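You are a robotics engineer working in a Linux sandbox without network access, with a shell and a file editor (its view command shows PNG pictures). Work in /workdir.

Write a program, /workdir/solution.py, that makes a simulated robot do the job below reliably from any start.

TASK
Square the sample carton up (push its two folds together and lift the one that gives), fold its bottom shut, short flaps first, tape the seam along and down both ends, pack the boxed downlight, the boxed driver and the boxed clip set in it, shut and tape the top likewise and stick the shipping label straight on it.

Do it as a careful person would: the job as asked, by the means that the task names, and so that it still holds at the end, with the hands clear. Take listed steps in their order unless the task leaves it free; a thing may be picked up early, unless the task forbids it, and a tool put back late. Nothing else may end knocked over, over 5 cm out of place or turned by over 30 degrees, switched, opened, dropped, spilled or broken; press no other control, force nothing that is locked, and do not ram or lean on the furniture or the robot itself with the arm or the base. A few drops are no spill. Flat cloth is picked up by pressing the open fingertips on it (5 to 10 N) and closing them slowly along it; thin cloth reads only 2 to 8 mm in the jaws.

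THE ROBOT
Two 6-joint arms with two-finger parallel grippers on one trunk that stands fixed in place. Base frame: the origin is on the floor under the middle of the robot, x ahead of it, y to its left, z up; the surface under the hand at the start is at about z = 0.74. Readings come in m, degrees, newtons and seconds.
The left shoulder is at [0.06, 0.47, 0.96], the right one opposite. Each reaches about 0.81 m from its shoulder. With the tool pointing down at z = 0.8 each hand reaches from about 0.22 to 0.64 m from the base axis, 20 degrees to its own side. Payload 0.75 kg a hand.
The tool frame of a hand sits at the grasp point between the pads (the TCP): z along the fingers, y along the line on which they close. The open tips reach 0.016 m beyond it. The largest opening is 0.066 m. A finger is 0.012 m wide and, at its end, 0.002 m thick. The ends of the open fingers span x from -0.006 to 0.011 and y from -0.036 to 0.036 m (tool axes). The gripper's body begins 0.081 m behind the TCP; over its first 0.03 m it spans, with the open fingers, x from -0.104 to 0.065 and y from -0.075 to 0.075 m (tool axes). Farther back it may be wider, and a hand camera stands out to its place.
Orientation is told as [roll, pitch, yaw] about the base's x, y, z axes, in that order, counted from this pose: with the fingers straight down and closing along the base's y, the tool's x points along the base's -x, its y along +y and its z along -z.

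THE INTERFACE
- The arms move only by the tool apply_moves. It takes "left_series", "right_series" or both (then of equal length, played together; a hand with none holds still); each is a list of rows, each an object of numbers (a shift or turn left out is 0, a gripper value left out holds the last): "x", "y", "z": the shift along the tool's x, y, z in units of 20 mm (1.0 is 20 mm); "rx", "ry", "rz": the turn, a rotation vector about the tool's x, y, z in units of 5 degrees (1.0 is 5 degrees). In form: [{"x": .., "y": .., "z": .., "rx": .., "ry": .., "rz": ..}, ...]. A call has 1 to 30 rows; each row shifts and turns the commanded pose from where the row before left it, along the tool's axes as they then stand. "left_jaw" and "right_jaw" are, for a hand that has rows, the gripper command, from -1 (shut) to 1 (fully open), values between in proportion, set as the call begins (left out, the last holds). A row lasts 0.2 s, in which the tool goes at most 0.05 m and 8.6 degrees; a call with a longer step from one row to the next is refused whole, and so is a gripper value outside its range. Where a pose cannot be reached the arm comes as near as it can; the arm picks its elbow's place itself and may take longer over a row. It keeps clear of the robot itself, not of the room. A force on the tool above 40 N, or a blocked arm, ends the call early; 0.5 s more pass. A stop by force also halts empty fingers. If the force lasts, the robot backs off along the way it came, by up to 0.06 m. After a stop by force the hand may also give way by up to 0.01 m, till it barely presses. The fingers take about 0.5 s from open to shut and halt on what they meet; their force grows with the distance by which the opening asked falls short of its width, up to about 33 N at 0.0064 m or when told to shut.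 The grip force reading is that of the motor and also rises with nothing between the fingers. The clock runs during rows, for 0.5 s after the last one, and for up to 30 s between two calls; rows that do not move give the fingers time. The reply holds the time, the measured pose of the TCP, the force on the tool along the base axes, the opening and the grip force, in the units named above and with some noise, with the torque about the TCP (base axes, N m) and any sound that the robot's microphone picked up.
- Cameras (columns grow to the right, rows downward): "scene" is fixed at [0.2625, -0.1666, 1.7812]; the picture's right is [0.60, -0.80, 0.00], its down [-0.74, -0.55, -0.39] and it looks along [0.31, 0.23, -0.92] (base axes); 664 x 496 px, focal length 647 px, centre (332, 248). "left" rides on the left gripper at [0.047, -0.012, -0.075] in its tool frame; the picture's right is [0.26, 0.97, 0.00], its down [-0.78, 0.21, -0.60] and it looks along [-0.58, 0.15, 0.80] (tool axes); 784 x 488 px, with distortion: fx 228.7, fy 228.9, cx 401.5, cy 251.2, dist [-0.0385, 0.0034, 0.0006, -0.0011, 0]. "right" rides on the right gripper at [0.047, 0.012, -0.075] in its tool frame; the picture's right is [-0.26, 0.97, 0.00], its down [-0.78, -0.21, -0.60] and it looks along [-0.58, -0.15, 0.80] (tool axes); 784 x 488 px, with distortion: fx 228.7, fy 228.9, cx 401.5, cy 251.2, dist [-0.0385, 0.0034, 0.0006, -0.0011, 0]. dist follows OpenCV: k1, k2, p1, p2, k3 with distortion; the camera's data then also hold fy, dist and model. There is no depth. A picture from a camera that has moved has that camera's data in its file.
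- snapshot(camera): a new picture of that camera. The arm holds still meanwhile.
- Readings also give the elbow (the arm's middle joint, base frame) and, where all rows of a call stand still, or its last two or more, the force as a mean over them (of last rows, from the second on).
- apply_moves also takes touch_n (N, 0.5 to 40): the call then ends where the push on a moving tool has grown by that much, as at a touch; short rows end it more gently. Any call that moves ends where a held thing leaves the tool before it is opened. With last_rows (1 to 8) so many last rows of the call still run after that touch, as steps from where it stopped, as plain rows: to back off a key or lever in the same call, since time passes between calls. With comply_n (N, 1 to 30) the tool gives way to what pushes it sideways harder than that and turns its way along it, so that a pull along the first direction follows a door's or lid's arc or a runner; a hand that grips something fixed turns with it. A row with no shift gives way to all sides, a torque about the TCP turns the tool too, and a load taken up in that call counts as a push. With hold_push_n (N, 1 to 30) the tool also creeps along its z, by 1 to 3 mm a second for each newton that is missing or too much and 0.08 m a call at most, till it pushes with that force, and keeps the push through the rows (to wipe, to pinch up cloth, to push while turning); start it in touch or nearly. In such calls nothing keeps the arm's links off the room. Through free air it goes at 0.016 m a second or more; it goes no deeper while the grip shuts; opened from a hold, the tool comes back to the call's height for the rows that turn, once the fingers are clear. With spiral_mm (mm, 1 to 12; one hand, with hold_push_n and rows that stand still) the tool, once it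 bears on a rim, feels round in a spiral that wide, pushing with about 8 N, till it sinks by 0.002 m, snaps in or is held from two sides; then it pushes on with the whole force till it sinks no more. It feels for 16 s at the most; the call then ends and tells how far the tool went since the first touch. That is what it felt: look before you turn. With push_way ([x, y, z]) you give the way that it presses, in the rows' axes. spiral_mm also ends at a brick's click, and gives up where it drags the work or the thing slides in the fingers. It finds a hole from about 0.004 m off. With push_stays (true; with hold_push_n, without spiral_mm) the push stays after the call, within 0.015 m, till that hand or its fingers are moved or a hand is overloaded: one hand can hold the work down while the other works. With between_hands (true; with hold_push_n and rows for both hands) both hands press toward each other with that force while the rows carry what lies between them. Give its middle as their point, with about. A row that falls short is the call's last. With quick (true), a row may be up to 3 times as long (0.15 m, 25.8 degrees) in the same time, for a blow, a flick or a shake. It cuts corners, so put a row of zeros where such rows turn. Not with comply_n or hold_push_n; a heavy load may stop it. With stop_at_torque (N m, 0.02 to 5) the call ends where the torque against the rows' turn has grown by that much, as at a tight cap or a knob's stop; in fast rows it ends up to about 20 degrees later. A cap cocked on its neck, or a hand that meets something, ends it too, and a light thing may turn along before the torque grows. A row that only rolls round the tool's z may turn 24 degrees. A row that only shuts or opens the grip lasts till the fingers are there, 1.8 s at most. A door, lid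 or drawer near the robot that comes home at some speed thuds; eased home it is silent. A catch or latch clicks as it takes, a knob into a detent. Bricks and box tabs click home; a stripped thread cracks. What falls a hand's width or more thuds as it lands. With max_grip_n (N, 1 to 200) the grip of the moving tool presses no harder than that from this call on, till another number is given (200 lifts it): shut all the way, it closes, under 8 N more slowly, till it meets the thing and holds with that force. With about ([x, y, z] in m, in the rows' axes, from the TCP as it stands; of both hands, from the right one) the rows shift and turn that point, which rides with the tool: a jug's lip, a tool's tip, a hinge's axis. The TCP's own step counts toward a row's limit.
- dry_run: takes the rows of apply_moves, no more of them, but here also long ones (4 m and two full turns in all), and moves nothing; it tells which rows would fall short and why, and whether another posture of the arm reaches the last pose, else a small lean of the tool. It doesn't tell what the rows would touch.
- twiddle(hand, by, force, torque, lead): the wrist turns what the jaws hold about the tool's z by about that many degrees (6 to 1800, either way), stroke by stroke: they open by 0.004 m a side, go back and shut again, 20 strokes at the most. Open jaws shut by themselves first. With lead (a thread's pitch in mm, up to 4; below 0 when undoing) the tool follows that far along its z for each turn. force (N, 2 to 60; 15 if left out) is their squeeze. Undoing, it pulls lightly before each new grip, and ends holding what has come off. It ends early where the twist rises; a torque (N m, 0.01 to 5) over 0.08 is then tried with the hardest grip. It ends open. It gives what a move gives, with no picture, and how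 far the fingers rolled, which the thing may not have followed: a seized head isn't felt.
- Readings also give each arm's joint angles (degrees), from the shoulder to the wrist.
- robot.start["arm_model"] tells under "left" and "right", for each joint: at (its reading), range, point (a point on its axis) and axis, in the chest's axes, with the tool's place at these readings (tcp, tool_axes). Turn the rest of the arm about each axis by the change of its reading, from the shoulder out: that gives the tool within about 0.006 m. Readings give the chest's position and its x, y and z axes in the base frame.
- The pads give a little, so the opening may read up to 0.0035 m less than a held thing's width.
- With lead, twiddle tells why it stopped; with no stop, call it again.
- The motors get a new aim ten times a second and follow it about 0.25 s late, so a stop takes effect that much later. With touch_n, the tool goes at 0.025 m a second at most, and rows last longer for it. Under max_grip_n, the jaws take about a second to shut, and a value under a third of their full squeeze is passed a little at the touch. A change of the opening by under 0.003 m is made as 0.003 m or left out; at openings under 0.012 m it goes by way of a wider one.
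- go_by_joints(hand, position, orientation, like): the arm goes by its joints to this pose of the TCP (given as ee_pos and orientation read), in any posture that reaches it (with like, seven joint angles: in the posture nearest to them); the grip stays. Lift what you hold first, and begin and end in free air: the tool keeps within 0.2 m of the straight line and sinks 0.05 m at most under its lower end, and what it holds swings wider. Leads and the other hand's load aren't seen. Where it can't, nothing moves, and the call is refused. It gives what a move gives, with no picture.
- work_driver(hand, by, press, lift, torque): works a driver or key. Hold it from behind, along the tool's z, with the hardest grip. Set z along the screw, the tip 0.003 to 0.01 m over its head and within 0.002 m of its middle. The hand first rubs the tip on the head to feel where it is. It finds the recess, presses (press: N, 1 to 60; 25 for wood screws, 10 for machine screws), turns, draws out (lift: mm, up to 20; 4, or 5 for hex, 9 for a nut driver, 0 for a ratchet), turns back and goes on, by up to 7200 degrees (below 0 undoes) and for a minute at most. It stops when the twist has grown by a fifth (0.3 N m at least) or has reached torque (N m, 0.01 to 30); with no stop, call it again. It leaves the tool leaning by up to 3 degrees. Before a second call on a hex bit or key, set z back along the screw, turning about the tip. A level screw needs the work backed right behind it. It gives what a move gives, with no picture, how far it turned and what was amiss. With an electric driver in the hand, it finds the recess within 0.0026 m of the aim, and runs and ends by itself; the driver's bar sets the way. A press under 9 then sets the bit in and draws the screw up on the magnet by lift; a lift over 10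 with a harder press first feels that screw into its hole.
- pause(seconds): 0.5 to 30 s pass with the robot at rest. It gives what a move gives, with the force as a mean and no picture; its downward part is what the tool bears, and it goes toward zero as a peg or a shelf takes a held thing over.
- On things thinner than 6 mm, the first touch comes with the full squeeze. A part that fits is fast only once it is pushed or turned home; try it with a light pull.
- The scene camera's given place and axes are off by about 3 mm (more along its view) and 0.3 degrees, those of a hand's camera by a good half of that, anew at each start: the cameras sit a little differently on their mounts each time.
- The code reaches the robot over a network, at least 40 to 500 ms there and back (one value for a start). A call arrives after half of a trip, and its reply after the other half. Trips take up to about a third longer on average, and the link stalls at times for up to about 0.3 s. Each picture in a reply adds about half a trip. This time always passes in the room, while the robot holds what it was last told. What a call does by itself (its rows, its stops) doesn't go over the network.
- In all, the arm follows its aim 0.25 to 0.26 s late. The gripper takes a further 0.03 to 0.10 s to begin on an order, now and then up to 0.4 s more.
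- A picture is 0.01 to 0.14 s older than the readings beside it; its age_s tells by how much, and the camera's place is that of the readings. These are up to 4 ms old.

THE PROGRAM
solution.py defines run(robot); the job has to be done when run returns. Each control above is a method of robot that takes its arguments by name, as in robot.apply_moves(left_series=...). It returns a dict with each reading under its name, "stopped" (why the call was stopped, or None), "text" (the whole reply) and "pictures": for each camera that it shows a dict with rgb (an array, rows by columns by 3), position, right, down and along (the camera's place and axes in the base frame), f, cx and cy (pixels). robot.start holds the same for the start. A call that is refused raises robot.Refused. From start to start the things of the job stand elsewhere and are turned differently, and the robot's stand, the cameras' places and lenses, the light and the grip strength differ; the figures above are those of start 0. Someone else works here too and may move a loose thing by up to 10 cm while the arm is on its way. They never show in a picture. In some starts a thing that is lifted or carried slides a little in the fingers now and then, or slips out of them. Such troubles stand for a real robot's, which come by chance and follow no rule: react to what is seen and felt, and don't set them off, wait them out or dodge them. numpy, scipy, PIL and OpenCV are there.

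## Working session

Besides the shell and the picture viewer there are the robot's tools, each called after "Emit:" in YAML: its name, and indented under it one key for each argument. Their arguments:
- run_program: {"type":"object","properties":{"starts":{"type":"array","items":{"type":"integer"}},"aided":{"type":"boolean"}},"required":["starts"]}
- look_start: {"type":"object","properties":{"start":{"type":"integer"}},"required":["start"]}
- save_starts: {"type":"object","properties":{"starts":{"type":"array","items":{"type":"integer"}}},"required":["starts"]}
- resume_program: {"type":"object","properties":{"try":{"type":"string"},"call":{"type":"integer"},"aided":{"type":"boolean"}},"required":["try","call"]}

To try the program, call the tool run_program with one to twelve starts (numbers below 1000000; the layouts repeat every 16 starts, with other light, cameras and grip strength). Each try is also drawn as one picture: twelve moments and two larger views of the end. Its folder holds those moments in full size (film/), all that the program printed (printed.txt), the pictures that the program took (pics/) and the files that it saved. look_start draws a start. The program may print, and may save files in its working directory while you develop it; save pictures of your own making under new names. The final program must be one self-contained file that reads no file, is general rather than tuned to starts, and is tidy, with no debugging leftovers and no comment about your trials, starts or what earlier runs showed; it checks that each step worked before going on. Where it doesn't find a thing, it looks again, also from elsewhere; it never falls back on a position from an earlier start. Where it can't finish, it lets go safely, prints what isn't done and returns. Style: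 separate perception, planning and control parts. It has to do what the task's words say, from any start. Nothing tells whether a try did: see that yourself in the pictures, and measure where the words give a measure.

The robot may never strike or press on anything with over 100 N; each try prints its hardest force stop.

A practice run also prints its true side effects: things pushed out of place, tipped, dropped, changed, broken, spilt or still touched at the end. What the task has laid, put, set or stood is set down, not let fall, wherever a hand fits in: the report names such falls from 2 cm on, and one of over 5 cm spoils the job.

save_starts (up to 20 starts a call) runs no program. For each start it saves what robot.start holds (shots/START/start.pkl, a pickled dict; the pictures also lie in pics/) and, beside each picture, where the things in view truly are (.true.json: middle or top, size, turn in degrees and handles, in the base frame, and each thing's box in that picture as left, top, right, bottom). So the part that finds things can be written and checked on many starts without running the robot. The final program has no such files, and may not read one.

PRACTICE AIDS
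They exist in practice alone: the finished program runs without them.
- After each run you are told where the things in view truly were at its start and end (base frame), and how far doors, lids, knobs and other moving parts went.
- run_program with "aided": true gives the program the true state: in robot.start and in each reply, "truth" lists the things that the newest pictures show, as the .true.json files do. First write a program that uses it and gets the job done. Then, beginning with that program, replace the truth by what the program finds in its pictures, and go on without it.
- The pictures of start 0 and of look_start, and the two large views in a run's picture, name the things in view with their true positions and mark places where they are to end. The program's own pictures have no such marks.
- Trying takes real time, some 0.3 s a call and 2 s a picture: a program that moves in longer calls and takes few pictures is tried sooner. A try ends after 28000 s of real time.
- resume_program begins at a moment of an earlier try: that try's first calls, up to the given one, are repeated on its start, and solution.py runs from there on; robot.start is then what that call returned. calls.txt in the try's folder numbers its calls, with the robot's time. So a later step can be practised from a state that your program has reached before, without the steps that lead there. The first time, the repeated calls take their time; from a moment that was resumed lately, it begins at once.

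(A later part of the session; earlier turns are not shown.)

View /workdir/pics/all0.png

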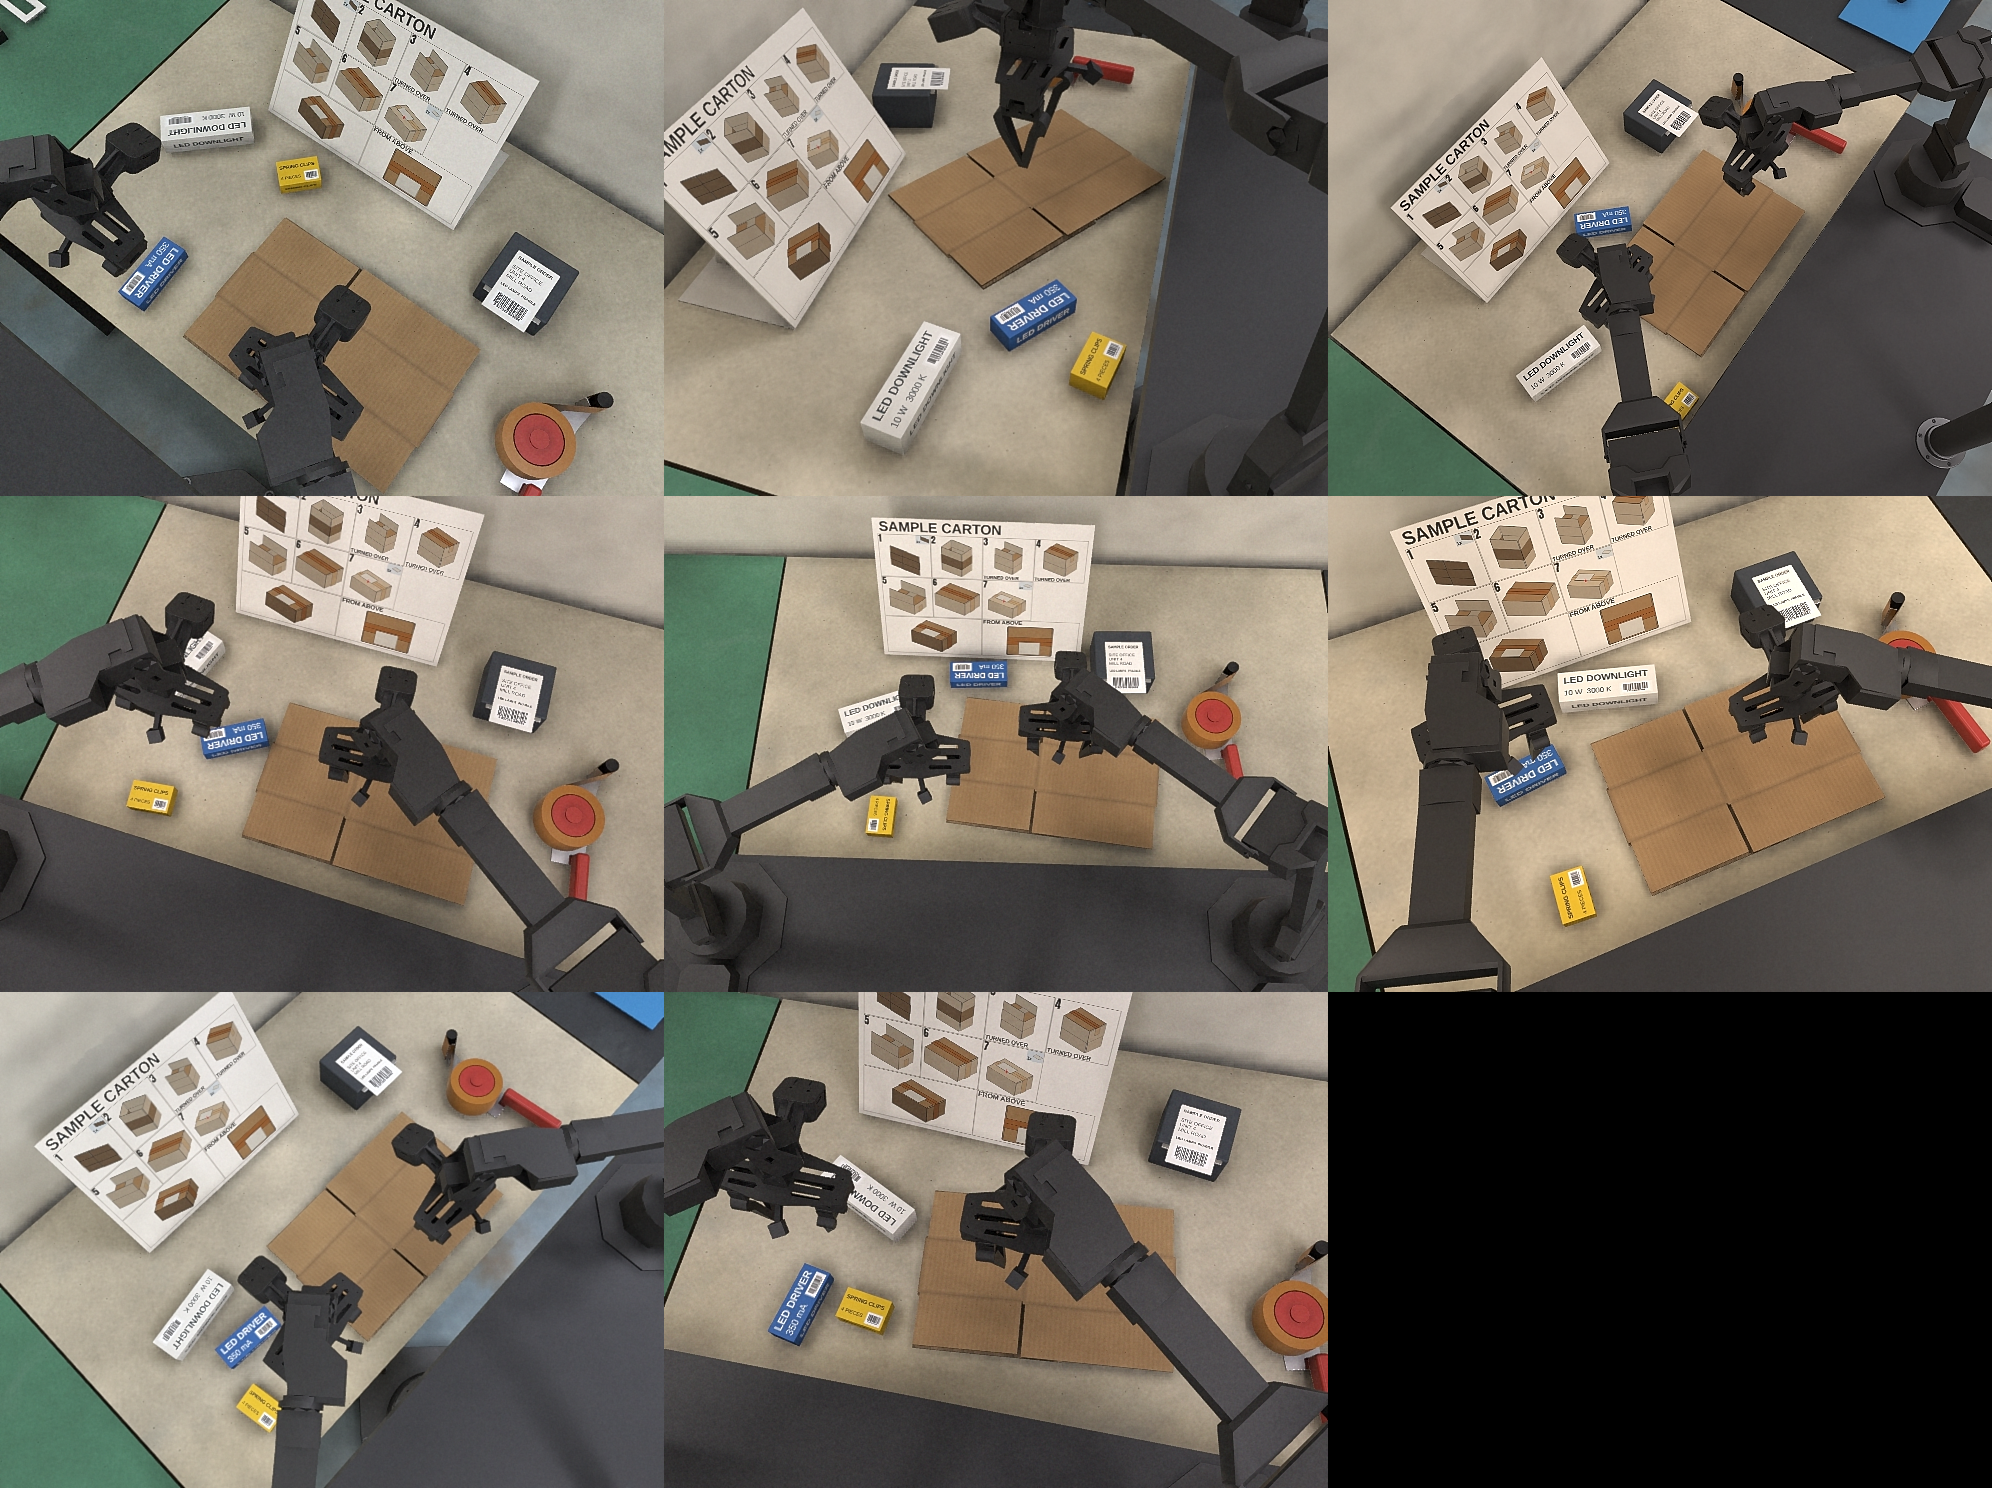

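View /workdir/pics/all1.png

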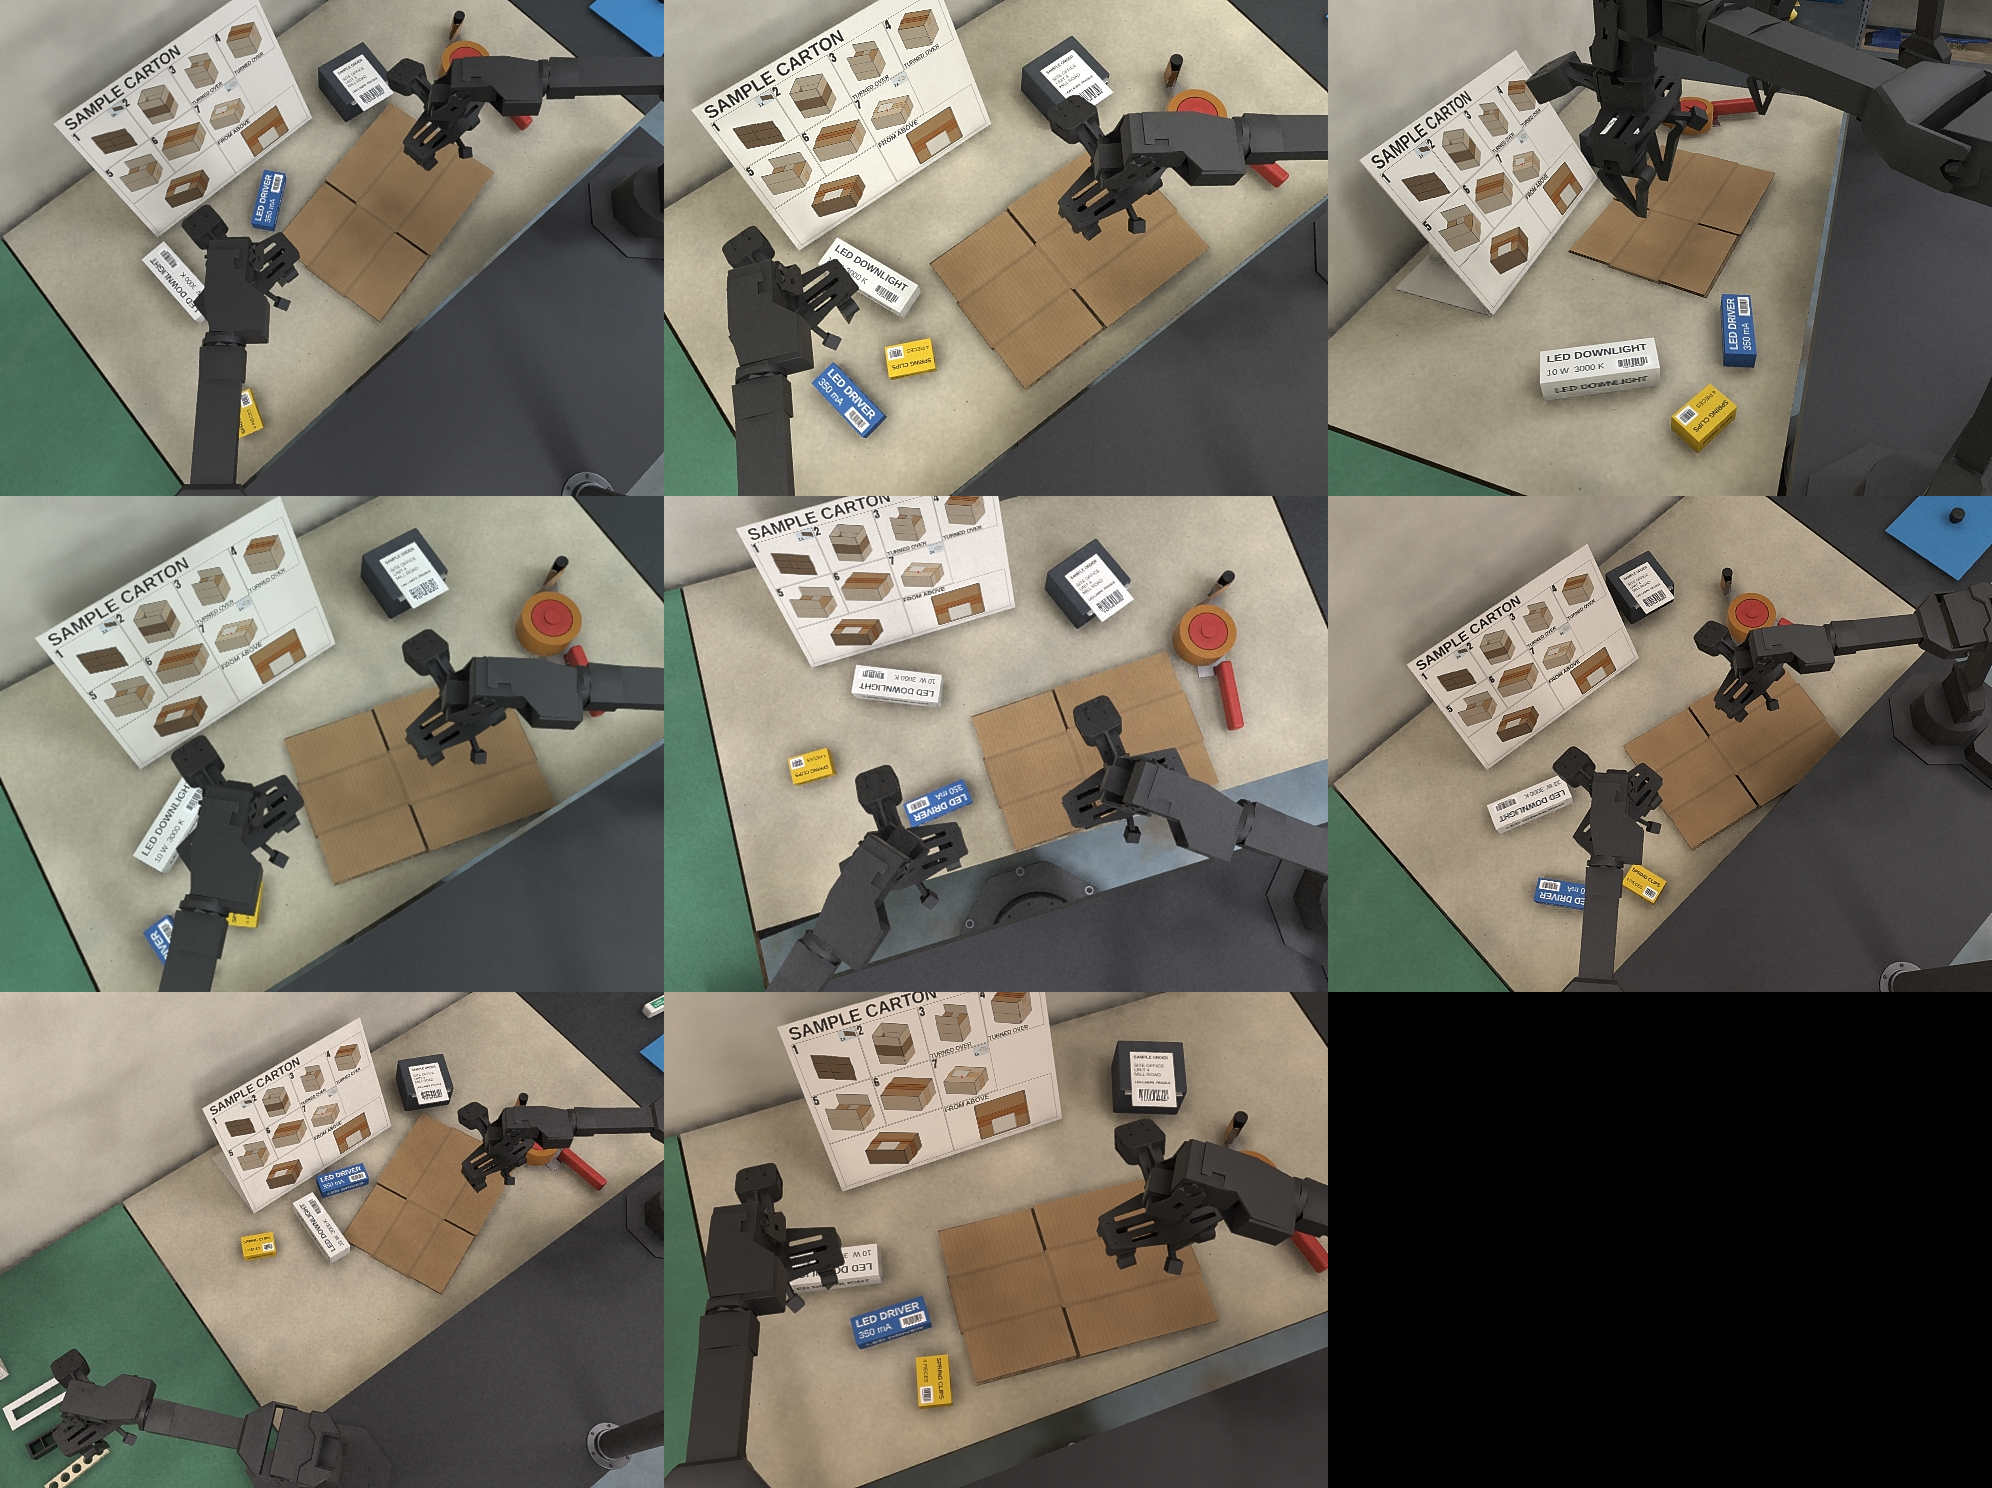

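```bash
cd /workdir; cat > solution.py <<'E'
import os, time, numpy as np
from scipy.spatial.transform import Rotation as Rot
from PIL import Image
R0=np.diag([-1.,1,-1])
def ori(rpy): return Rot.from_euler('xyz',rpy,degrees=True).as_matrix()@R0
def rpy(R): return Rot.from_matrix(R@R0).as_euler('xyz',degrees=True)
def run(robot):
    print(os.getcwd(), os.listdir('.'), [m for m in dir(robot) if not m.startswith('_')])
    r=robot.start
    print(r.keys())
    t=time.time()
    r=robot.apply_moves(left_series=[{'z':-1}]*3)
    print(time.time()-t, r['text'], r.keys(), r['pictures'].keys())
    for k in range(3):
        t=time.time()
        r=robot.apply_moves(left_series=[{}]*2)
        print(time.time()-t, r['time_s'],r['left_ee_pos'],r['left_orientation'],r['left_wrist_force'])
    r=robot.apply_moves(left_series=[{'z':1}]*3)
    print(time.time()-t, r['text'])
    t=time.time()
    r=robot.snapshot(camera='scene')
    print(time.time()-t, r['text'],r.keys())
    r=robot.dry_run(left_series=[{'x':-40}])
    print(r)
    r=robot.go_by_joints(hand='left',position=[0.3,0.5,1.05],orientation=[0,0,0])
    print(r['text'])
    r=robot.go_by_joints(hand='right',position=[0.3,-0.55,1.05],orientation=[0,0,0])
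    print(r['text'])
    r=robot.snapshot(camera='scene')
    r=robot.go_by_joints(hand='right',position=[0.47,-0.36,0.86],orientation=[0,20,0])
    print(r['text'])
    r=robot.snapshot(camera='right')
    r=robot.go_by_joints(hand='right',position=[0.60,-0.38,0.84],orientation=[0,30,0])
    r=robot.snapshot(camera='right')
    r=robot.go_by_joints(hand='left',position=[0.66,0.18,0.97],orientation=[0,-25,0])
    r=robot.snapshot(camera='left')
    print(r['text'])
E
```

```text
(no output)
```

Emit:
run_program:
  starts: [0]
  aided: true

```text
start 0: the program crashed; ended at 13 s after 13 calls; force stops 0; side effects: none; picture: runs/002_start0/film.png
truly, at the start (base frame, m): boxed downlight middle [0.659, 0.42, 0.761], turned 134.0 degrees; sample carton inside top [0.43, 0.081, 0.828], turned -90.0 degrees; boxed driver middle [0.39, 0.306, 0.756], turned -177.0 degrees; boxed clip set middle [0.688, 0.228, 0.755], turned -43.0 degrees; shipping label middle [0.71, -0.204, 0.815], turned -90.0 degrees; sample carton back bottom flap middle [0.381, -0.089, 0.752], turned to 0.0 degrees (shut 90.0, open 0.0); sample carton back wall middle [0.475, -0.089, 0.752], turned to 178.0 degrees (shut 90.0, open 0.0); sample carton front bottom flap middle [0.381, 0.081, 0.742], turned to 0.0 degrees (shut 90.0, open 0.0); sample carton left bottom flap middle [0.385, 0.116, 0.749], turned to 0.0 degrees (shut 90.0, open 0.0); sample carton left wall middle [0.475, 0.116, 0.749], turned to 2.0 degrees (shut 90.0, open 0.0); sample carton back top flap middle [0.569, -0.089, 0.752], turned to 0.0 degrees (shut 90.0, open 0.0); sample carton front top flap middle [0.569, 0.081, 0.742], turned to 0.0 degrees (shut 90.0, open 0.0); sample carton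 left top flap middle [0.565, 0.116, 0.749], turned to 0.0 degrees (shut 90.0, open 0.0); red tape gun middle [0.499, -0.357, 0.769], turned 5.0 degrees
truly, at the end (base frame, m): boxed downlight middle [0.659, 0.42, 0.761], turned 134.0 degrees; sample carton inside top [0.43, 0.081, 0.828], turned -90.0 degrees; boxed driver middle [0.39, 0.306, 0.756], turned -177.0 degrees; boxed clip set middle [0.688, 0.228, 0.755], turned -43.0 degrees; shipping label middle [0.71, -0.204, 0.815], turned -90.0 degrees; red tape gun middle [0.499, -0.357, 0.769], turned 5.0 degrees; sample carton right wall middle [0.475, -0.124, 0.745], turned to 2.0 degrees (shut 90.0, open 0.0); sample carton right bottom flap middle [0.385, -0.124, 0.745], turned to -0.0 degrees (shut 90.0, open 0.0); sample carton right top flap middle [0.565, -0.124, 0.745], turned to -0.0 degrees (shut 90.0, open 0.0); sample carton back wall middle [0.475, -0.089, 0.752], turned to 178.0 degrees (shut 90.0, open 0.0); sample carton back bottom flap middle [0.381, -0.089, 0.752], turned to 0.0 degrees (shut 90.0, open 0.0); sample carton back top flap middle [0.569, -0.089, 0.752], turned to 0.0 degrees (shut 90.0, open 0.0); label feeder middle [0.736, -0.204, 0.777], turned -90.0 degrees
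truly, parts that move: sample carton back bottom flap turns from 90 (shut) to 0 (open) degrees: 0 at the start, 0 to 0 on the way, 0 at the end; sample carton back wall turns from 90 (shut) to 0 (open) degrees: 178 at the start, 178 to 178 on the way, 178 at the end; sample carton front bottom flap turns from 90 (shut) to 0 (open) degrees: 0 at the start, 0 to 0 on the way, 0 at the end; sample carton left bottom flap turns from 90 (shut) to 0 (open) degrees: 0 at the start, 0 to 0 on the way, 0 at the end; sample carton left wall turns from 90 (shut) to 0 (open) degrees: 2 at the start, 2 to 2 on the way, 2 at the end; sample carton back top flap turns from 90 (shut) to 0 (open) degrees: 0 at the start, 0 to 0 on the way, 0 at the end; sample carton front top flap turns from 90 (shut) to 0 (open) degrees: 0 at the start, 0 to 0 on the way, 0 at the end; sample carton left top flap turns from 90 (shut) to 0 (open) degrees: 0 at the start, 0 to 0 on the way, 0 at the end
_joint angles: [-6.7, -21.2, 0.0, 114.1, 0.0, 88.2, -6.8]
left_elbow: [0.007, 0.4641, 1.2609]
right_ee_pos: [0.3468, -0.0589, 1.0036]
right_orientation: [-1.1, 0.8, 0.3]
right_wrist_force: [0.5, 2.0, 0.8]
right_ft_torque: [-0.07, 0.03, -0.01]
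right_opening: 0.066
right_grip_force: 0.1
right_joint angles: [55.1, 31.2, 0.0, 55.4, 0.1, 94.8, 54.7]
right_elbow: [0.178, -0.301, 1.1859]
chest position: [-0.0001, 0.0, 0.9599]
chest axes: [[1.0, 0.0001, 0.0], [-0.0001, 1.0, 0.0], [0.0, 0.0, 1.0]]
time_s: 10.4
left_ee_pos: [0.3002, 0.4988, 1.0458]
left_orientation: [-0.2, 1.0, -0.1]
left_wrist_force: [3.3, 0.2, 1.9]
left_ft_torque: [-0.02, 0.06, 0.06]
left_opening: 0.066
left_grip_force: 0.1
left_joint angles: [-6.8, -21.4, 0.0, 114.3, 0.0, 88.1, -7.0]
left_elbow: [0.007, 0.4641, 1.2609]
right_ee_pos: [0.3011, -0.5485, 1.0455]
right_orientation: [0.2, 1.0, 0.1]
right_wrist_force: [4.3, 0.5, 2.6]
right_ft_torque: [0.08, 0.05, -0.04]
right_opening: 0.066
right_grip_force: 0.0
right_joint angles: [-18.0, -19.2, 0.0, 112.6, -0.1, 87.6, -18.2]
right_elbow: [0.02, -0.457, 1.2629]
chest position: [-0.0001, 0.0, 0.9599]
chest axes: [[1.0, -0.0001, 0.0], [0.0001, 1.0, 0.0], [0.0, 0.0, 1.0]]
time_s: 12.7
left_ee_pos: [0.3, 0.4989, 1.0457]
left_orientation: [-0.2, 1.0, -0.1]
left_wrist_force: [2.2, 0.1, 0.9]
left_ft_torque: [0.0, 0.06, 0.03]
left_opening: 0.066
left_grip_force: 0.1
left_joint angles: [-6.8, -21.4, 0.0, 114.4, 0.0, 88.1, -7.0]
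left_elbow: [0.0061, 0.464, 1.261]
right_ee_pos: [0.4647, -0.3621, 0.854]
right_orientation: [-0.4, 21.1, 0.3]
right_wrist_force: [-5.0, -1.3, 0.2]
right_ft_torque: [0.01, 0.06, 0.04]
right_opening: 0.066
right_grip_force: 0.1
right_joint angles: [12.9, 34.7, 0.0, 81.5, 4.2, 84.6, 11.4]
right_elbow: [0.2739, -0.4209, 1.1729]
chest position: [-0.0001, 0.0, 0.9599]
chest axes: [[1.0, 0.0001, 0.0], [-0.0001, 1.0, 0.0], [0.0, 0.0, 1.0]]
Traceback (most recent call last):
  File "solution.py", line 33, in run
    r=robot.go_by_joints(hand='right',position=[0.60,-0.38,0.84],orientation=[0,30,0])
Refused: it found no way there; nothing moved
```

```bash
cd /workdir; ls -R runs | head -60; cat runs/002_start0/calls.txt; grep -v -E "^(left|right)_(open|grip|joint|elbow|ft)|^chest" runs/002_start0/printed.txt | cut -c1-900 | head -90
```

```text
runs:
002_start0

runs/002_start0:
calls.txt
film
film.png
pics
printed.txt
solution.py

runs/002_start0/film:
00_0s.png
01_0s.png
02_6s.png
03_6s.png
04_6s.png
05_6s.png
06_6s.png
07_11s.png
08_11s.png
09_11s.png
10_13s.png
11_13s.png

runs/002_start0/pics:
000_left.json
000_left.png
000_right.json
000_right.png
000_scene.json
000_scene.png
007_scene.json
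007_scene.png
011_scene.json
011_scene.png
013_right.json
013_right.png
1 1.3 s apply_moves
2 2.4 s apply_moves
3 3.4 s apply_moves
4 4.5 s apply_moves
5 5.8 s apply_moves
6 6.0 s snapshot
7 6.3 s dry_run
8 8.1 s go_by_joints
9 10.4 s go_by_joints
10 10.6 s snapshot
11 12.7 s go_by_joints
12 12.9 s snapshot
/workdir/runs/002_start0 ['.link', 'solution.py', 'printed.txt', 'pics'] ['Refused', 'start']
dict_keys(['stopped', 'text', 'time_s', 'left_ee_pos', 'left_orientation', 'left_wrist_force', 'left_ft_torque', 'left_opening', 'left_grip_force', 'left_joint angles', 'left_elbow', 'right_ee_pos', 'right_orientation', 'right_wrist_force', 'right_ft_torque', 'right_opening', 'right_grip_force', 'right_joint angles', 'right_elbow', 'chest position', 'chest axes', 'truth', 'pictures', 'arm_model'])
0.46706390380859375 time_s: 1.3
left_ee_pos: [0.3438, 0.2395, 1.1132]
left_orientation: [0.9, 0.7, -0.1]
left_wrist_force: [-3.3, 2.6, -3.0]
right_ee_pos: [0.3469, -0.0589, 1.0041]
right_orientation: [-1.0, 0.8, 0.3]
right_wrist_force: [1.3, 2.5, 1.4]
left joints allow a turn about the tool's z of: [210.0, -130.0]
0.31485748291015625 2.4 [0.3442, 0.2392, 1.1143] [0.9, 0.7, -0.1] [-2.9, 2.8, -3.2]
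0.32356834411621094 3.4 [0.3443, 0.2391, 1.1144] [0.9, 0.7, -0.1] [-3.3, 3.6, -2.5]
0.30558276176452637 4.5 [0.3443, 0.239, 1.1145] [0.8, 0.7, -0.1] [-2.8, 3.8, -2.5]
0.6986784934997559 time_s: 5.8
left_ee_pos: [0.3454, 0.2375, 1.052]
left_orientation: [1.2, 1.3, -0.1]
left_wrist_force: [4.0, -4.2, 0.9]
right_ee_pos: [0.3468, -0.0591, 1.0038]
right_orientation: [-1.1, 0.8, 0.3]
right_wrist_force: [0.8, 2.1, 1.1]
left joints allow a turn about the tool's z of: [210.0, -130.0]
0.6115109920501709 taken dict_keys(['stopped', 'text', 'taken', 'truth', 'pictures'])
{'stopped': None, 'text': 'left hand would fall short: row 1 (row 1: the arm is stretched; short by 0.612 m and 0.0 degrees; no clear posture reaches the last pose from here)', 'left hand would fall short': 'row 1 (row 1: the arm is stretched; short by 0.612 m and 0.0 degrees; no clear posture reaches the last pose from here)', 'truth': [{'name': 'boxed downlight', 'centre': [0.659, 0.42, 0.761], 'size': [0.165, 0.055, 0.042], 'yaw': 134.0, 'tilt': 0, 'foot_top_z': [0.74, 0.782]}, {'name': 'sample carton inside', 'top': [0.43, 0.081, 0.828], 'size': [0.228, 0.158], 'yaw': -90.0}, {'name': 'boxed driver', 'centre': [0.39, 0.306, 0.756], 'size': [0.12, 0.046, 0.032], 'yaw': -177.0, 'tilt': 0, 'foot_top_z': [0.74, 0.772]}, {'name': 'boxed clip set', 'centre': [0.688, 0.228, 0.755], 'size': [0.075, 0.05, 0.03], 'yaw': -43.0, 'tilt': 0, 'foot_top_z': [0.74, 0.77]}, {'name': 'shipping label', 
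time_s: 8.1
left_ee_pos: [0.3011, 0.4984, 1.0462]
left_orientation: [-0.2, 1.1, 0.0]
left_wrist_force: [3.7, 0.5, 3.0]
right_ee_pos: [0.3468, -0.0589, 1.0036]
right_orientation: [-1.1, 0.8, 0.3]
right_wrist_force: [0.5, 2.0, 0.8]
time_s: 10.4
left_ee_pos: [0.3002, 0.4988, 1.0458]
left_orientation: [-0.2, 1.0, -0.1]
left_wrist_force: [3.3, 0.2, 1.9]
right_ee_pos: [0.3011, -0.5485, 1.0455]
right_orientation: [0.2, 1.0, 0.1]
right_wrist_force: [4.3, 0.5, 2.6]
time_s: 12.7
left_ee_pos: [0.3, 0.4989, 1.0457]
left_orientation: [-0.2, 1.0, -0.1]
left_wrist_force: [2.2, 0.1, 0.9]
right_ee_pos: [0.4647, -0.3621, 0.854]
right_orientation: [-0.4, 21.1, 0.3]
right_wrist_force: [-5.0, -1.3, 0.2]
Traceback (most recent call last):
  File "solution.py", line 33, in run
    r=robot.go_by_joints(hand='right',position=[0.60,-0.38,0.84],orientation=[0,30,0])
Refused: it found no way there; nothing moved
```

View /workdir/runs/002_start0/film.png

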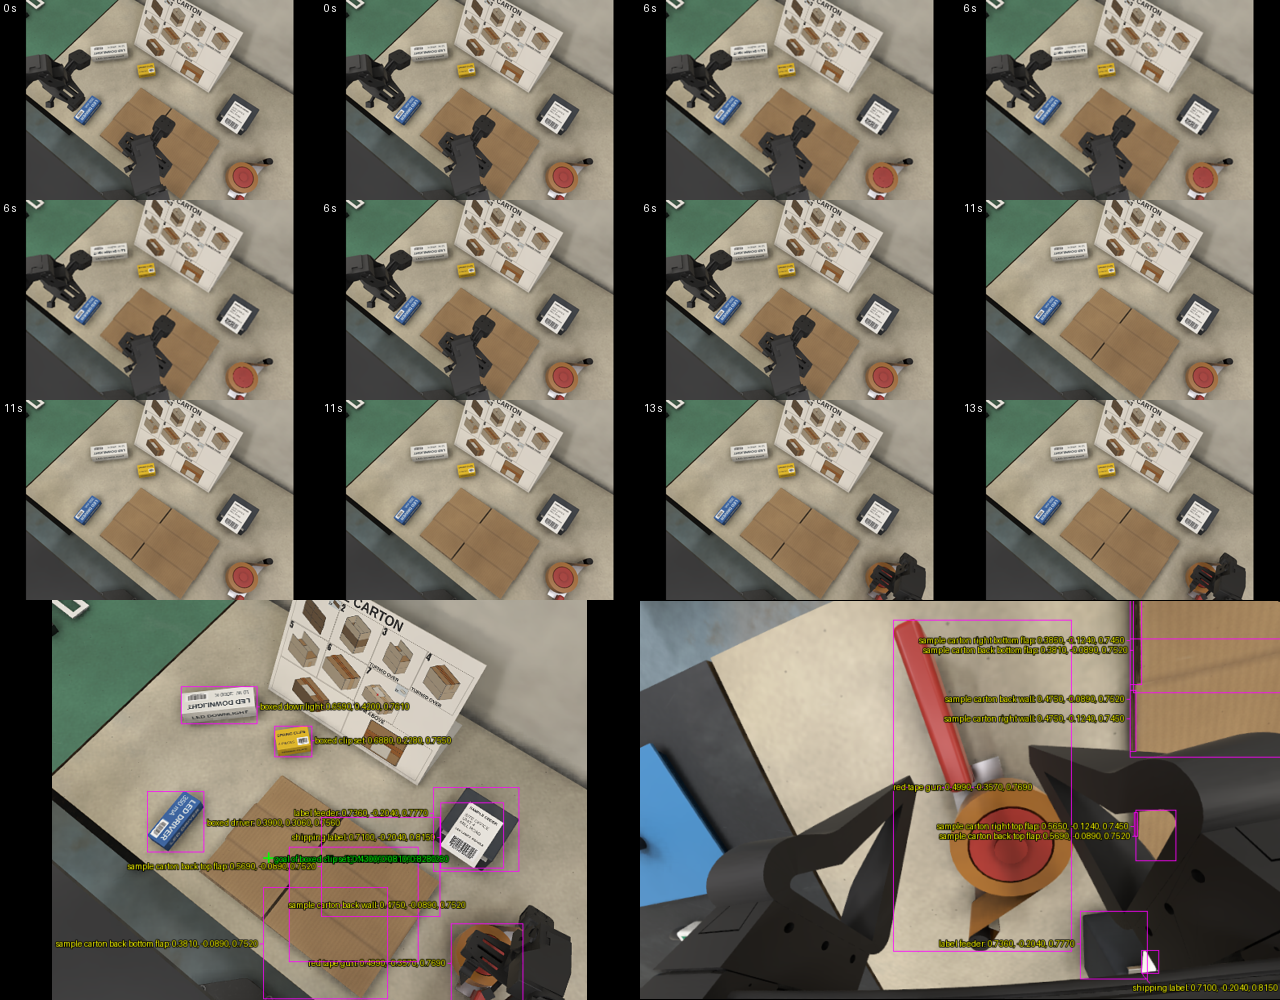

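View /workdir/runs/002_start0/pics/013_right.png

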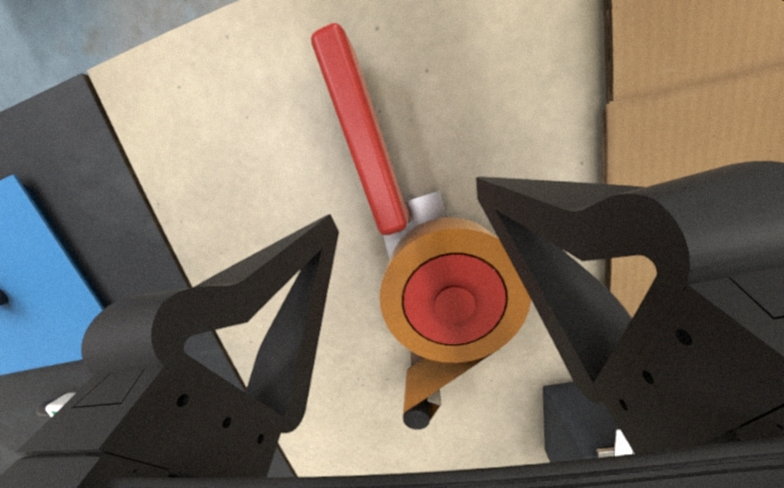

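```bash
mkdir -p /workdir/dev && cd /workdir/dev; cat > base.py <<'E'
import math
import numpy as np
from scipy.spatial.transform import Rotation

SIDE = {"left": 1.0, "right": -1.0}
DOWN_AXES = np.diag([-1.0, 1.0, -1.0])
X, Y, Z = np.eye(3)

def unit(v):
    v = np.asarray(v, float)
    return v / np.linalg.norm(v)

def turn(axis, degrees):
    return Rotation.from_rotvec(unit(axis) * math.radians(degrees)).as_matrix()

def rotvec(matrix):
    return Rotation.from_matrix(matrix).as_rotvec(degrees=True)

def axes_from_rpy(rpy):
    return Rotation.from_euler("xyz", rpy, degrees=True).as_matrix() @ DOWN_AXES

def rpy_from_axes(axes):
    import warnings
    with warnings.catch_warnings():
        warnings.simplefilter("ignore")
        return Rotation.from_matrix(axes @ DOWN_AXES).as_euler("xyz", degrees=True)

def tool_axes(z, x=None, y=None):
    z = unit(z)
    if x is not None:
        y = unit(np.cross(z, x))
        return np.column_stack([np.cross(y, z), y, z])
    x = unit(np.cross(y, z))
    return np.column_stack([x, np.cross(z, x), z])

def wrap(a):
    return (a + 180.0) % 360.0 - 180.0

LIMITS = np.array([[-175, 175], [-104, 70], [2, 178], [-175, 175], [-105, 126], [-175, 175]], float)
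UPPER = math.hypot(0.0595, 0.3); BEND = math.degrees(math.atan2(0.0595, 0.3)); FORE = 0.3; HAND = 0.2

def shoulder(hand):
    return np.array([0.06, 0.47 * SIDE[hand], 0.96])

def fk(hand, q):
    s = SIDE[hand]
    a = turn(Z, -s * q[0]) @ turn(Y, q[1])
    elbow = shoulder(hand) + a @ np.array([0.0595, 0, 0.3])
    b = a @ turn(Y, q[2])
    wrist = elbow + b @ Z * FORE
    c = b @ turn(Z, -s * q[3]) @ turn(Y, q[4]) @ turn(Z, -s * q[5])
    return wrist + c @ Z * HAND, c, elbow, wrist

def ik(hand, p, R):
    """all joint sets (both wrist branches), limits not applied"""
    s = SIDE[hand]
    w = p - R[:, 2] * HAND - shoulder(hand)
    d = np.linalg.norm(w)
    if d > UPPER + FORE - 1e-4 or d < 0.05:
        return []
    yaw = math.degrees(math.atan2(w[1], w[0]))
    lean = math.degrees(math.atan2(math.hypot(w[0], w[1]), w[2]))
    a = math.degrees(math.acos((UPPER**2 + d*d - FORE**2) / (2 * UPPER * d)))
    e = 180 - math.degrees(math.acos((UPPER**2 + FORE**2 - d*d) / (2 * UPPER * FORE)))
    q1, q2 = lean - a - BEND, e + BEND
    m = (turn(Z, yaw) @ turn(Y, q1 + q2)).T @ R
    b = math.degrees(math.acos(max(-1, min(1, m[2, 2]))))
    u = math.degrees(math.atan2(m[1, 2], m[0, 2])); v = math.degrees(math.atan2(m[2, 1], -m[2, 0]))
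    return [np.array([-s*yaw, q1, q2, wrap(-s*u), b, wrap(-s*v)]),
            np.array([-s*yaw, q1, q2, wrap(-s*u+180), -b, wrap(-s*v+180)])]

def margin(q):
    return float(min((q - LIMITS[:, 0]).min(), (LIMITS[:, 1] - q).min()))
E
python3 -c "
from base import *
import pickle
for s in (0,14):
  d=pickle.load(open(f'../shots/{s}/start.pkl','rb'))
  for h in SIDE:
    m=d['arm_model'][h]; q=np.delete(m['at'],2)
    p,R,e,w=fk(h,q); print(p-[0,0,.96],m['tcp'],rotvec(R@np.array(m['tool_axes'])).round(2)); print(ik(h,p,R),q)
for s in range(16):
  d=pickle.load(open(f'../shots/{s}/start.pkl','rb'))
  c=d['pictures']['scene']
  print(s,d['left_ee_pos'],d['right_ee_pos'],d['chest position'],c['position'],c['f'],d['pictures']['left']['f'])
"
```

```text
[0.34393834 0.23876304 0.09353053] [0.344, 0.2387, 0.0938] [ 0.01  0.05 -0.04]
[array([ 3.917e+01,  2.050e+00,  8.875e+01, -2.000e-02,  9.034e+01,
        3.904e+01]), array([  39.17,    2.05,   88.75,  179.98,  -90.34, -140.96])] [ 3.917e+01  2.050e+00  8.875e+01 -2.000e-02  9.034e+01  3.904e+01]
[ 0.34675844 -0.0590353   0.04404855] [0.3468, -0.059, 0.0443] [-0.01  0.05  0.04]
[array([5.507e+01, 3.126e+01, 5.522e+01, 6.000e-02, 9.491e+01, 5.475e+01]), array([  55.07,   31.26,   55.22, -179.94,  -94.91, -125.25])] [5.507e+01 3.126e+01 5.522e+01 6.000e-02 9.491e+01 5.475e+01]
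[0.32267863 0.72102566 0.10028065] [0.3228, 0.7211, 0.1005] [ 0.    0.05 -0.05]
[array([-43.64,   1.78,  87.8 ,  -0.11,  91.98, -43.51]), array([-43.64,   1.78,  87.8 , 179.89, -91.98, 136.49])] [-43.64   1.78  87.8   -0.11  91.98 -43.51]
[ 0.3320522  -0.11786066  0.04237408] [0.3322, -0.1178, 0.0426] [0.   0.04 0.05]
[array([5.228e+01, 1.827e+01, 7.630e+01, 7.000e-02, 8.675e+01, 5.198e+01]), array([  52.28,   18.27,   76.3 , -179.93,  -86.75, -128.02])] [5.228e+01 1.827e+01 7.630e+01 7.000e-02 8.675e+01 5.198e+01]
0 [0.3441, 0.2385, 1.0537] [0.3467, -0.0592, 1.0042] [-0.0001, 0.0, 0.9599] [ 0.2625 -0.1666  1.7812] 647.2 228.7
1 [0.3525, 0.2256, 1.0568] [0.2805, -0.0684, 1.0745] [-0.0001, -0.0, 0.9601] [0.2288 0.7847 1.4741] 641.7 228.7
2 [0.386, 0.1568, 0.9515] [0.3201, -0.1488, 1.0444] [-0.0001, 0.0001, 0.96] [0.0961 0.438  2.0824] 681.4 228.7
3 [0.3156, 0.1596, 1.0816] [0.3361, -0.1066, 1.009] [0.0, 0.0001, 0.96] [ 0.1064 -0.1152  1.7911] 592.1 228.7
4 [0.2621, 0.1243, 1.077] [0.3385, -0.0981, 1.0023] [0.0, 0.0002, 0.9599] [-0.0552 -0.0055  2.0542] 681.4 228.7
5 [0.4136, 0.369, 1.0117] [0.35, 0.0097, 0.9488] [0.0001, 0.0003, 0.9599] [0.0692 0.3008 1.7345] 650.0 228.7
6 [0.3331, 0.1179, 1.0031] [0.3221, -0.1455, 1.0029] [-0.0, -0.0001, 0.96] [0.2591 0.1777 1.8043] 554.1 228.7
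7 [0.3341, 0.1159, 1.0366] [0.3131, -0.1647, 1.0783] [0.0002, -0.0, 0.9601] [ 0.0683 -0.1694  1.7608] 656.6 228.7
8 [0.372, 0.1911, 1.0012] [0.3715, -0.1881, 0.9757] [-0.0001, 0.0001, 0.96] [0.1796 0.2123 1.7715] 526.8 228.7
9 [0.4401, 0.2902, 0.9827] [0.3376, -0.1007, 1.0259] [0.0, -0.0001, 0.96] [0.1572 0.217  1.7921] 638.5 228.7
10 [0.3948, 0.2813, 1.0643] [0.3302, -0.1232, 1.0031] [0.0001, 0.0002, 0.9601] [0.2257 0.7451 1.3982] 543.9 228.7
11 [0.3517, 0.2259, 1.0132] [0.3414, -0.0846, 0.9919] [0.0002, -0.0001, 0.9601] [0.1897 0.2041 1.8355] 639.5 228.7
12 [0.3202, 0.1512, 1.0364] [0.3273, -0.1324, 1.0525] [0.0, -0.0, 0.9598] [0.3038 0.0401 1.8273] 575.4 228.7
13 [0.3056, 0.1802, 1.0801] [0.3249, -0.1384, 1.0409] [-0.0, -0.0, 0.96] [0.0788 0.3313 2.1223] 681.4 228.7
14 [0.3228, 0.7211, 1.0603] [0.3322, -0.1179, 1.0026] [0.0, -0.0001, 0.96] [-0.0176  0.5364  2.2192] 681.4 228.7
15 [0.4669, 0.3781, 0.9871] [0.3475, -0.0538, 1.0279] [0.0001, 0.0001, 0.96] [0.1194 0.2323 1.8012] 668.6 228.7
```

```bash
cd /workdir/dev; cat > rig0.py <<'E'
from base import *
from PIL import Image
class Rig:
    def __init__(s, robot):
        s.robot=robot; s.r=robot.start; s.truth=robot.start.get('truth')
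        s.cmd={h:s.pose(h) for h in SIDE}
    def pose(s,h): return np.array(s.r[h+'_ee_pos']), axes_from_rpy(s.r[h+'_orientation'])
    def q(s,h): return np.delete(s.r[h+'_joint angles'],2)
    def say(s,tag='',hands=SIDE):
        for h in hands:
            p,R=s.pose(h); c,Rc=s.cmd[h]
            print(f"{tag} t={s.r['time_s']} {h[0]} p={p.round(4)} err={((p-c)*1000).round(1)} rot={rotvec(R@Rc.T).round(1)} F={s.r[h+'_wrist_force']} op={s.r[h+'_opening']} q={s.q(h).round(0)}", s.r['stopped'] or '', [ (k,v) for k,v in s.r.items() if 'sound' in k or 'heard' in k or 'short' in k] or '')
    def joints(s,h,p,R,like=None):
        k={} if like is None else {'like':[float(v) for v in np.insert(like,2,0)]}
        s.r=s.robot.go_by_joints(hand=h,position=[float(v) for v in p],orientation=[float(v) for v in rpy_from_axes(R)],**k)
        s.cmd[h]=(np.array(p,float),R)
    def rows(s,h,poses):
        p,R=s.cmd[h]; out=[]
        for p2,R2 in poses:
            d=R.T@(p2-p)/0.02; w=rotvec(R.T@R2)/5
            out.append(dict(zip(('x','y','z','rx','ry','rz'),map(float,(*d,*w)))))
            p,R=p2,R2
        s.cmd[h]=(p,R); return out
    def path(s,step=0.03,deg=7,jaw={},opt={},**ways):
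        """ways: hand -> list of (p,R) of equal length"""
        n=len(next(iter(ways.values()))); dense={h:[] for h in ways}; last={h:s.cmd[h] for h in ways}
        for i in range(n):
            tgt={h:(np.array(w[i][0],float) if w[i][0] is not None else last[h][0], w[i][1] if w[i][1] is not None else last[h][1]) for h,w in ways.items()}
            k=max(max(math.ceil(np.linalg.norm(tgt[h][0]-last[h][0])/step),math.ceil(np.linalg.norm(rotvec(tgt[h][1]@last[h][1].T))/deg),1) for h in ways)
            for h in ways:
                p,R=last[h]; w=Rotation.from_matrix(tgt[h][1]@R.T).as_rotvec()
                dense[h]+=[(p+(tgt[h][0]-p)*j/k,Rotation.from_rotvec(w*j/k).as_matrix()@R) for j in range(1,k+1)]
            last=tgt
        N=len(next(iter(dense.values())))
        for a in range(0,N,30):
            k={h+'_series':s.rows(h,dense[h][a:a+30]) for h in ways}
            k.update({h+'_jaw':v for h,v in jaw.items()})
            s.r=s.robot.apply_moves(**k,**opt)
            if s.r['stopped']:
                print('STOPPED',s.r['stopped'])
                for h in ways: s.cmd[h]=s.pose(h)
                return False
        return True
    def go(s,h,p=None,R=None,jaw=None,step=0.03,deg=7,**opt):
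        return s.path(step=step,deg=deg,jaw={} if jaw is None else {h:jaw},opt=opt,**{h:[(p,R)]})
    def grip(s,h,jaw,n=3,**opt):
        s.r=s.robot.apply_moves(**{h+'_series':[{}]*n,h+'_jaw':jaw},**opt)
    def snap(s,cam,name=None):
        r=s.robot.snapshot(camera=cam); s.truth=r.get('truth'); pic=r['pictures'][cam]
        if name:
            Image.fromarray(np.asarray(pic['rgb']).astype('uint8')).save(name+'.png')
            import pickle; pickle.dump((pic,{k:v for k,v in s.r.items() if k!='pictures'},s.truth),open(name+'.pkl','wb'))
        return pic
    def show_truth(s,key='carton'):
        for t in s.truth or []:
            if key in t['name']: print('   T',t['name'].replace('sample carton ',''),t.get('centre',t.get('top')),{k:t[k] for k in ('now','yaw','tilt','axis') if k in t})
E
cd ..; cat > solution.py <<'E'
import sys; sys.path.insert(0,'/workdir/dev')
from rig0 import *
def run(robot):
    g=Rig(robot); D=DOWN_AXES
    g.path(left=[([0.3,0.5,1.05],D)],right=[([0.3,-0.5,1.05],D)]); g.say('a')
    g.path(left=[([0.3,0.2,1.05],D)],right=[([0.3,-0.2,1.05],D)]); g.say('a')
    g.path(left=[([0.3,0.5,1.05],D)],right=[([0.3,-0.5,1.05],D)]); g.say('a')
    g.go('left',[0.62,0.22,1.0],axes_from_rpy([0,-25,0])); g.say('leaf',['left']); g.snap('left','leaf1')
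    g.go('left',[0.68,0.16,0.90],axes_from_rpy([0,-25,0])); g.say('leaf',['left']); g.snap('left','leaf2')
    g.go('left',[0.35,0.45,1.0],D)
    g.go('right',[0.60,-0.36,0.95],axes_from_rpy([0,0,0])); g.say('gun',['right']); g.snap('right','gun0')
    g.go('right',[0.62,-0.36,0.83],axes_from_rpy([0,5,0])); g.say('gun',['right']); g.snap('right','gun1')
    g.go('right',[0.58,-0.3,0.90],axes_from_rpy([0,0,0]))
    g.go('right',[0.60,-0.28,0.785],axes_from_rpy([0,0,-90])); g.say('gun',['right']); g.snap('right','gun2')
    g.go('right',[0.60,-0.28,0.9])
    g.go('right',[0.62,-0.44,0.90],axes_from_rpy([0,0,90]))
    g.go('right',[0.62,-0.42,0.785],axes_from_rpy([10,0,0])@axes_from_rpy([0,0,0]).T@axes_from_rpy([0,0,90]) if 0 else axes_from_rpy([0,0,90])); g.say('gun',['right']); g.snap('right','gun3')
    g.go('right',[0.60,-0.42,0.9])
    g.go('right',[0.6,-0.22,0.90],axes_from_rpy([0,-30,0]))
    g.go('right',[0.63,-0.21,0.80],axes_from_rpy([0,-40,0])); g.say('feed',['right']); g.snap('right','feed1')
    g.go('right',[0.66,-0.21,0.88],axes_from_rpy([0,-20,0])); g.say('feed',['right']); g.snap('right','feed2')
    g.go('right',[0.4,-0.4,1.0],D)
    g.go('left',[0.45,0.45,0.80],D,jaw=-1); g.say('t',['left'])
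    for z in (0.76,0.75,0.74,0.73,0.72):
        g.go('left',[0.45,0.45,z],step=0.005); g.say('t',['left'])
        g.grip('left',-1); g.say('hold',['left'])
    g.go('left',[0.45,0.45,0.80],D); g.say('t',['left'])
    g.grip('left',-1); g.say('hold',['left'])
    g.go('left',[0.45,0.45,0.72],D,touch_n=4); g.say('touch',['left']); print(g.r['text'])
    g.grip('left',-1); g.say('hold',['left'])
    g.go('left',[0.45,0.45,0.80],D); g.say('t',['left'])
E
```

```text
(no output)
```

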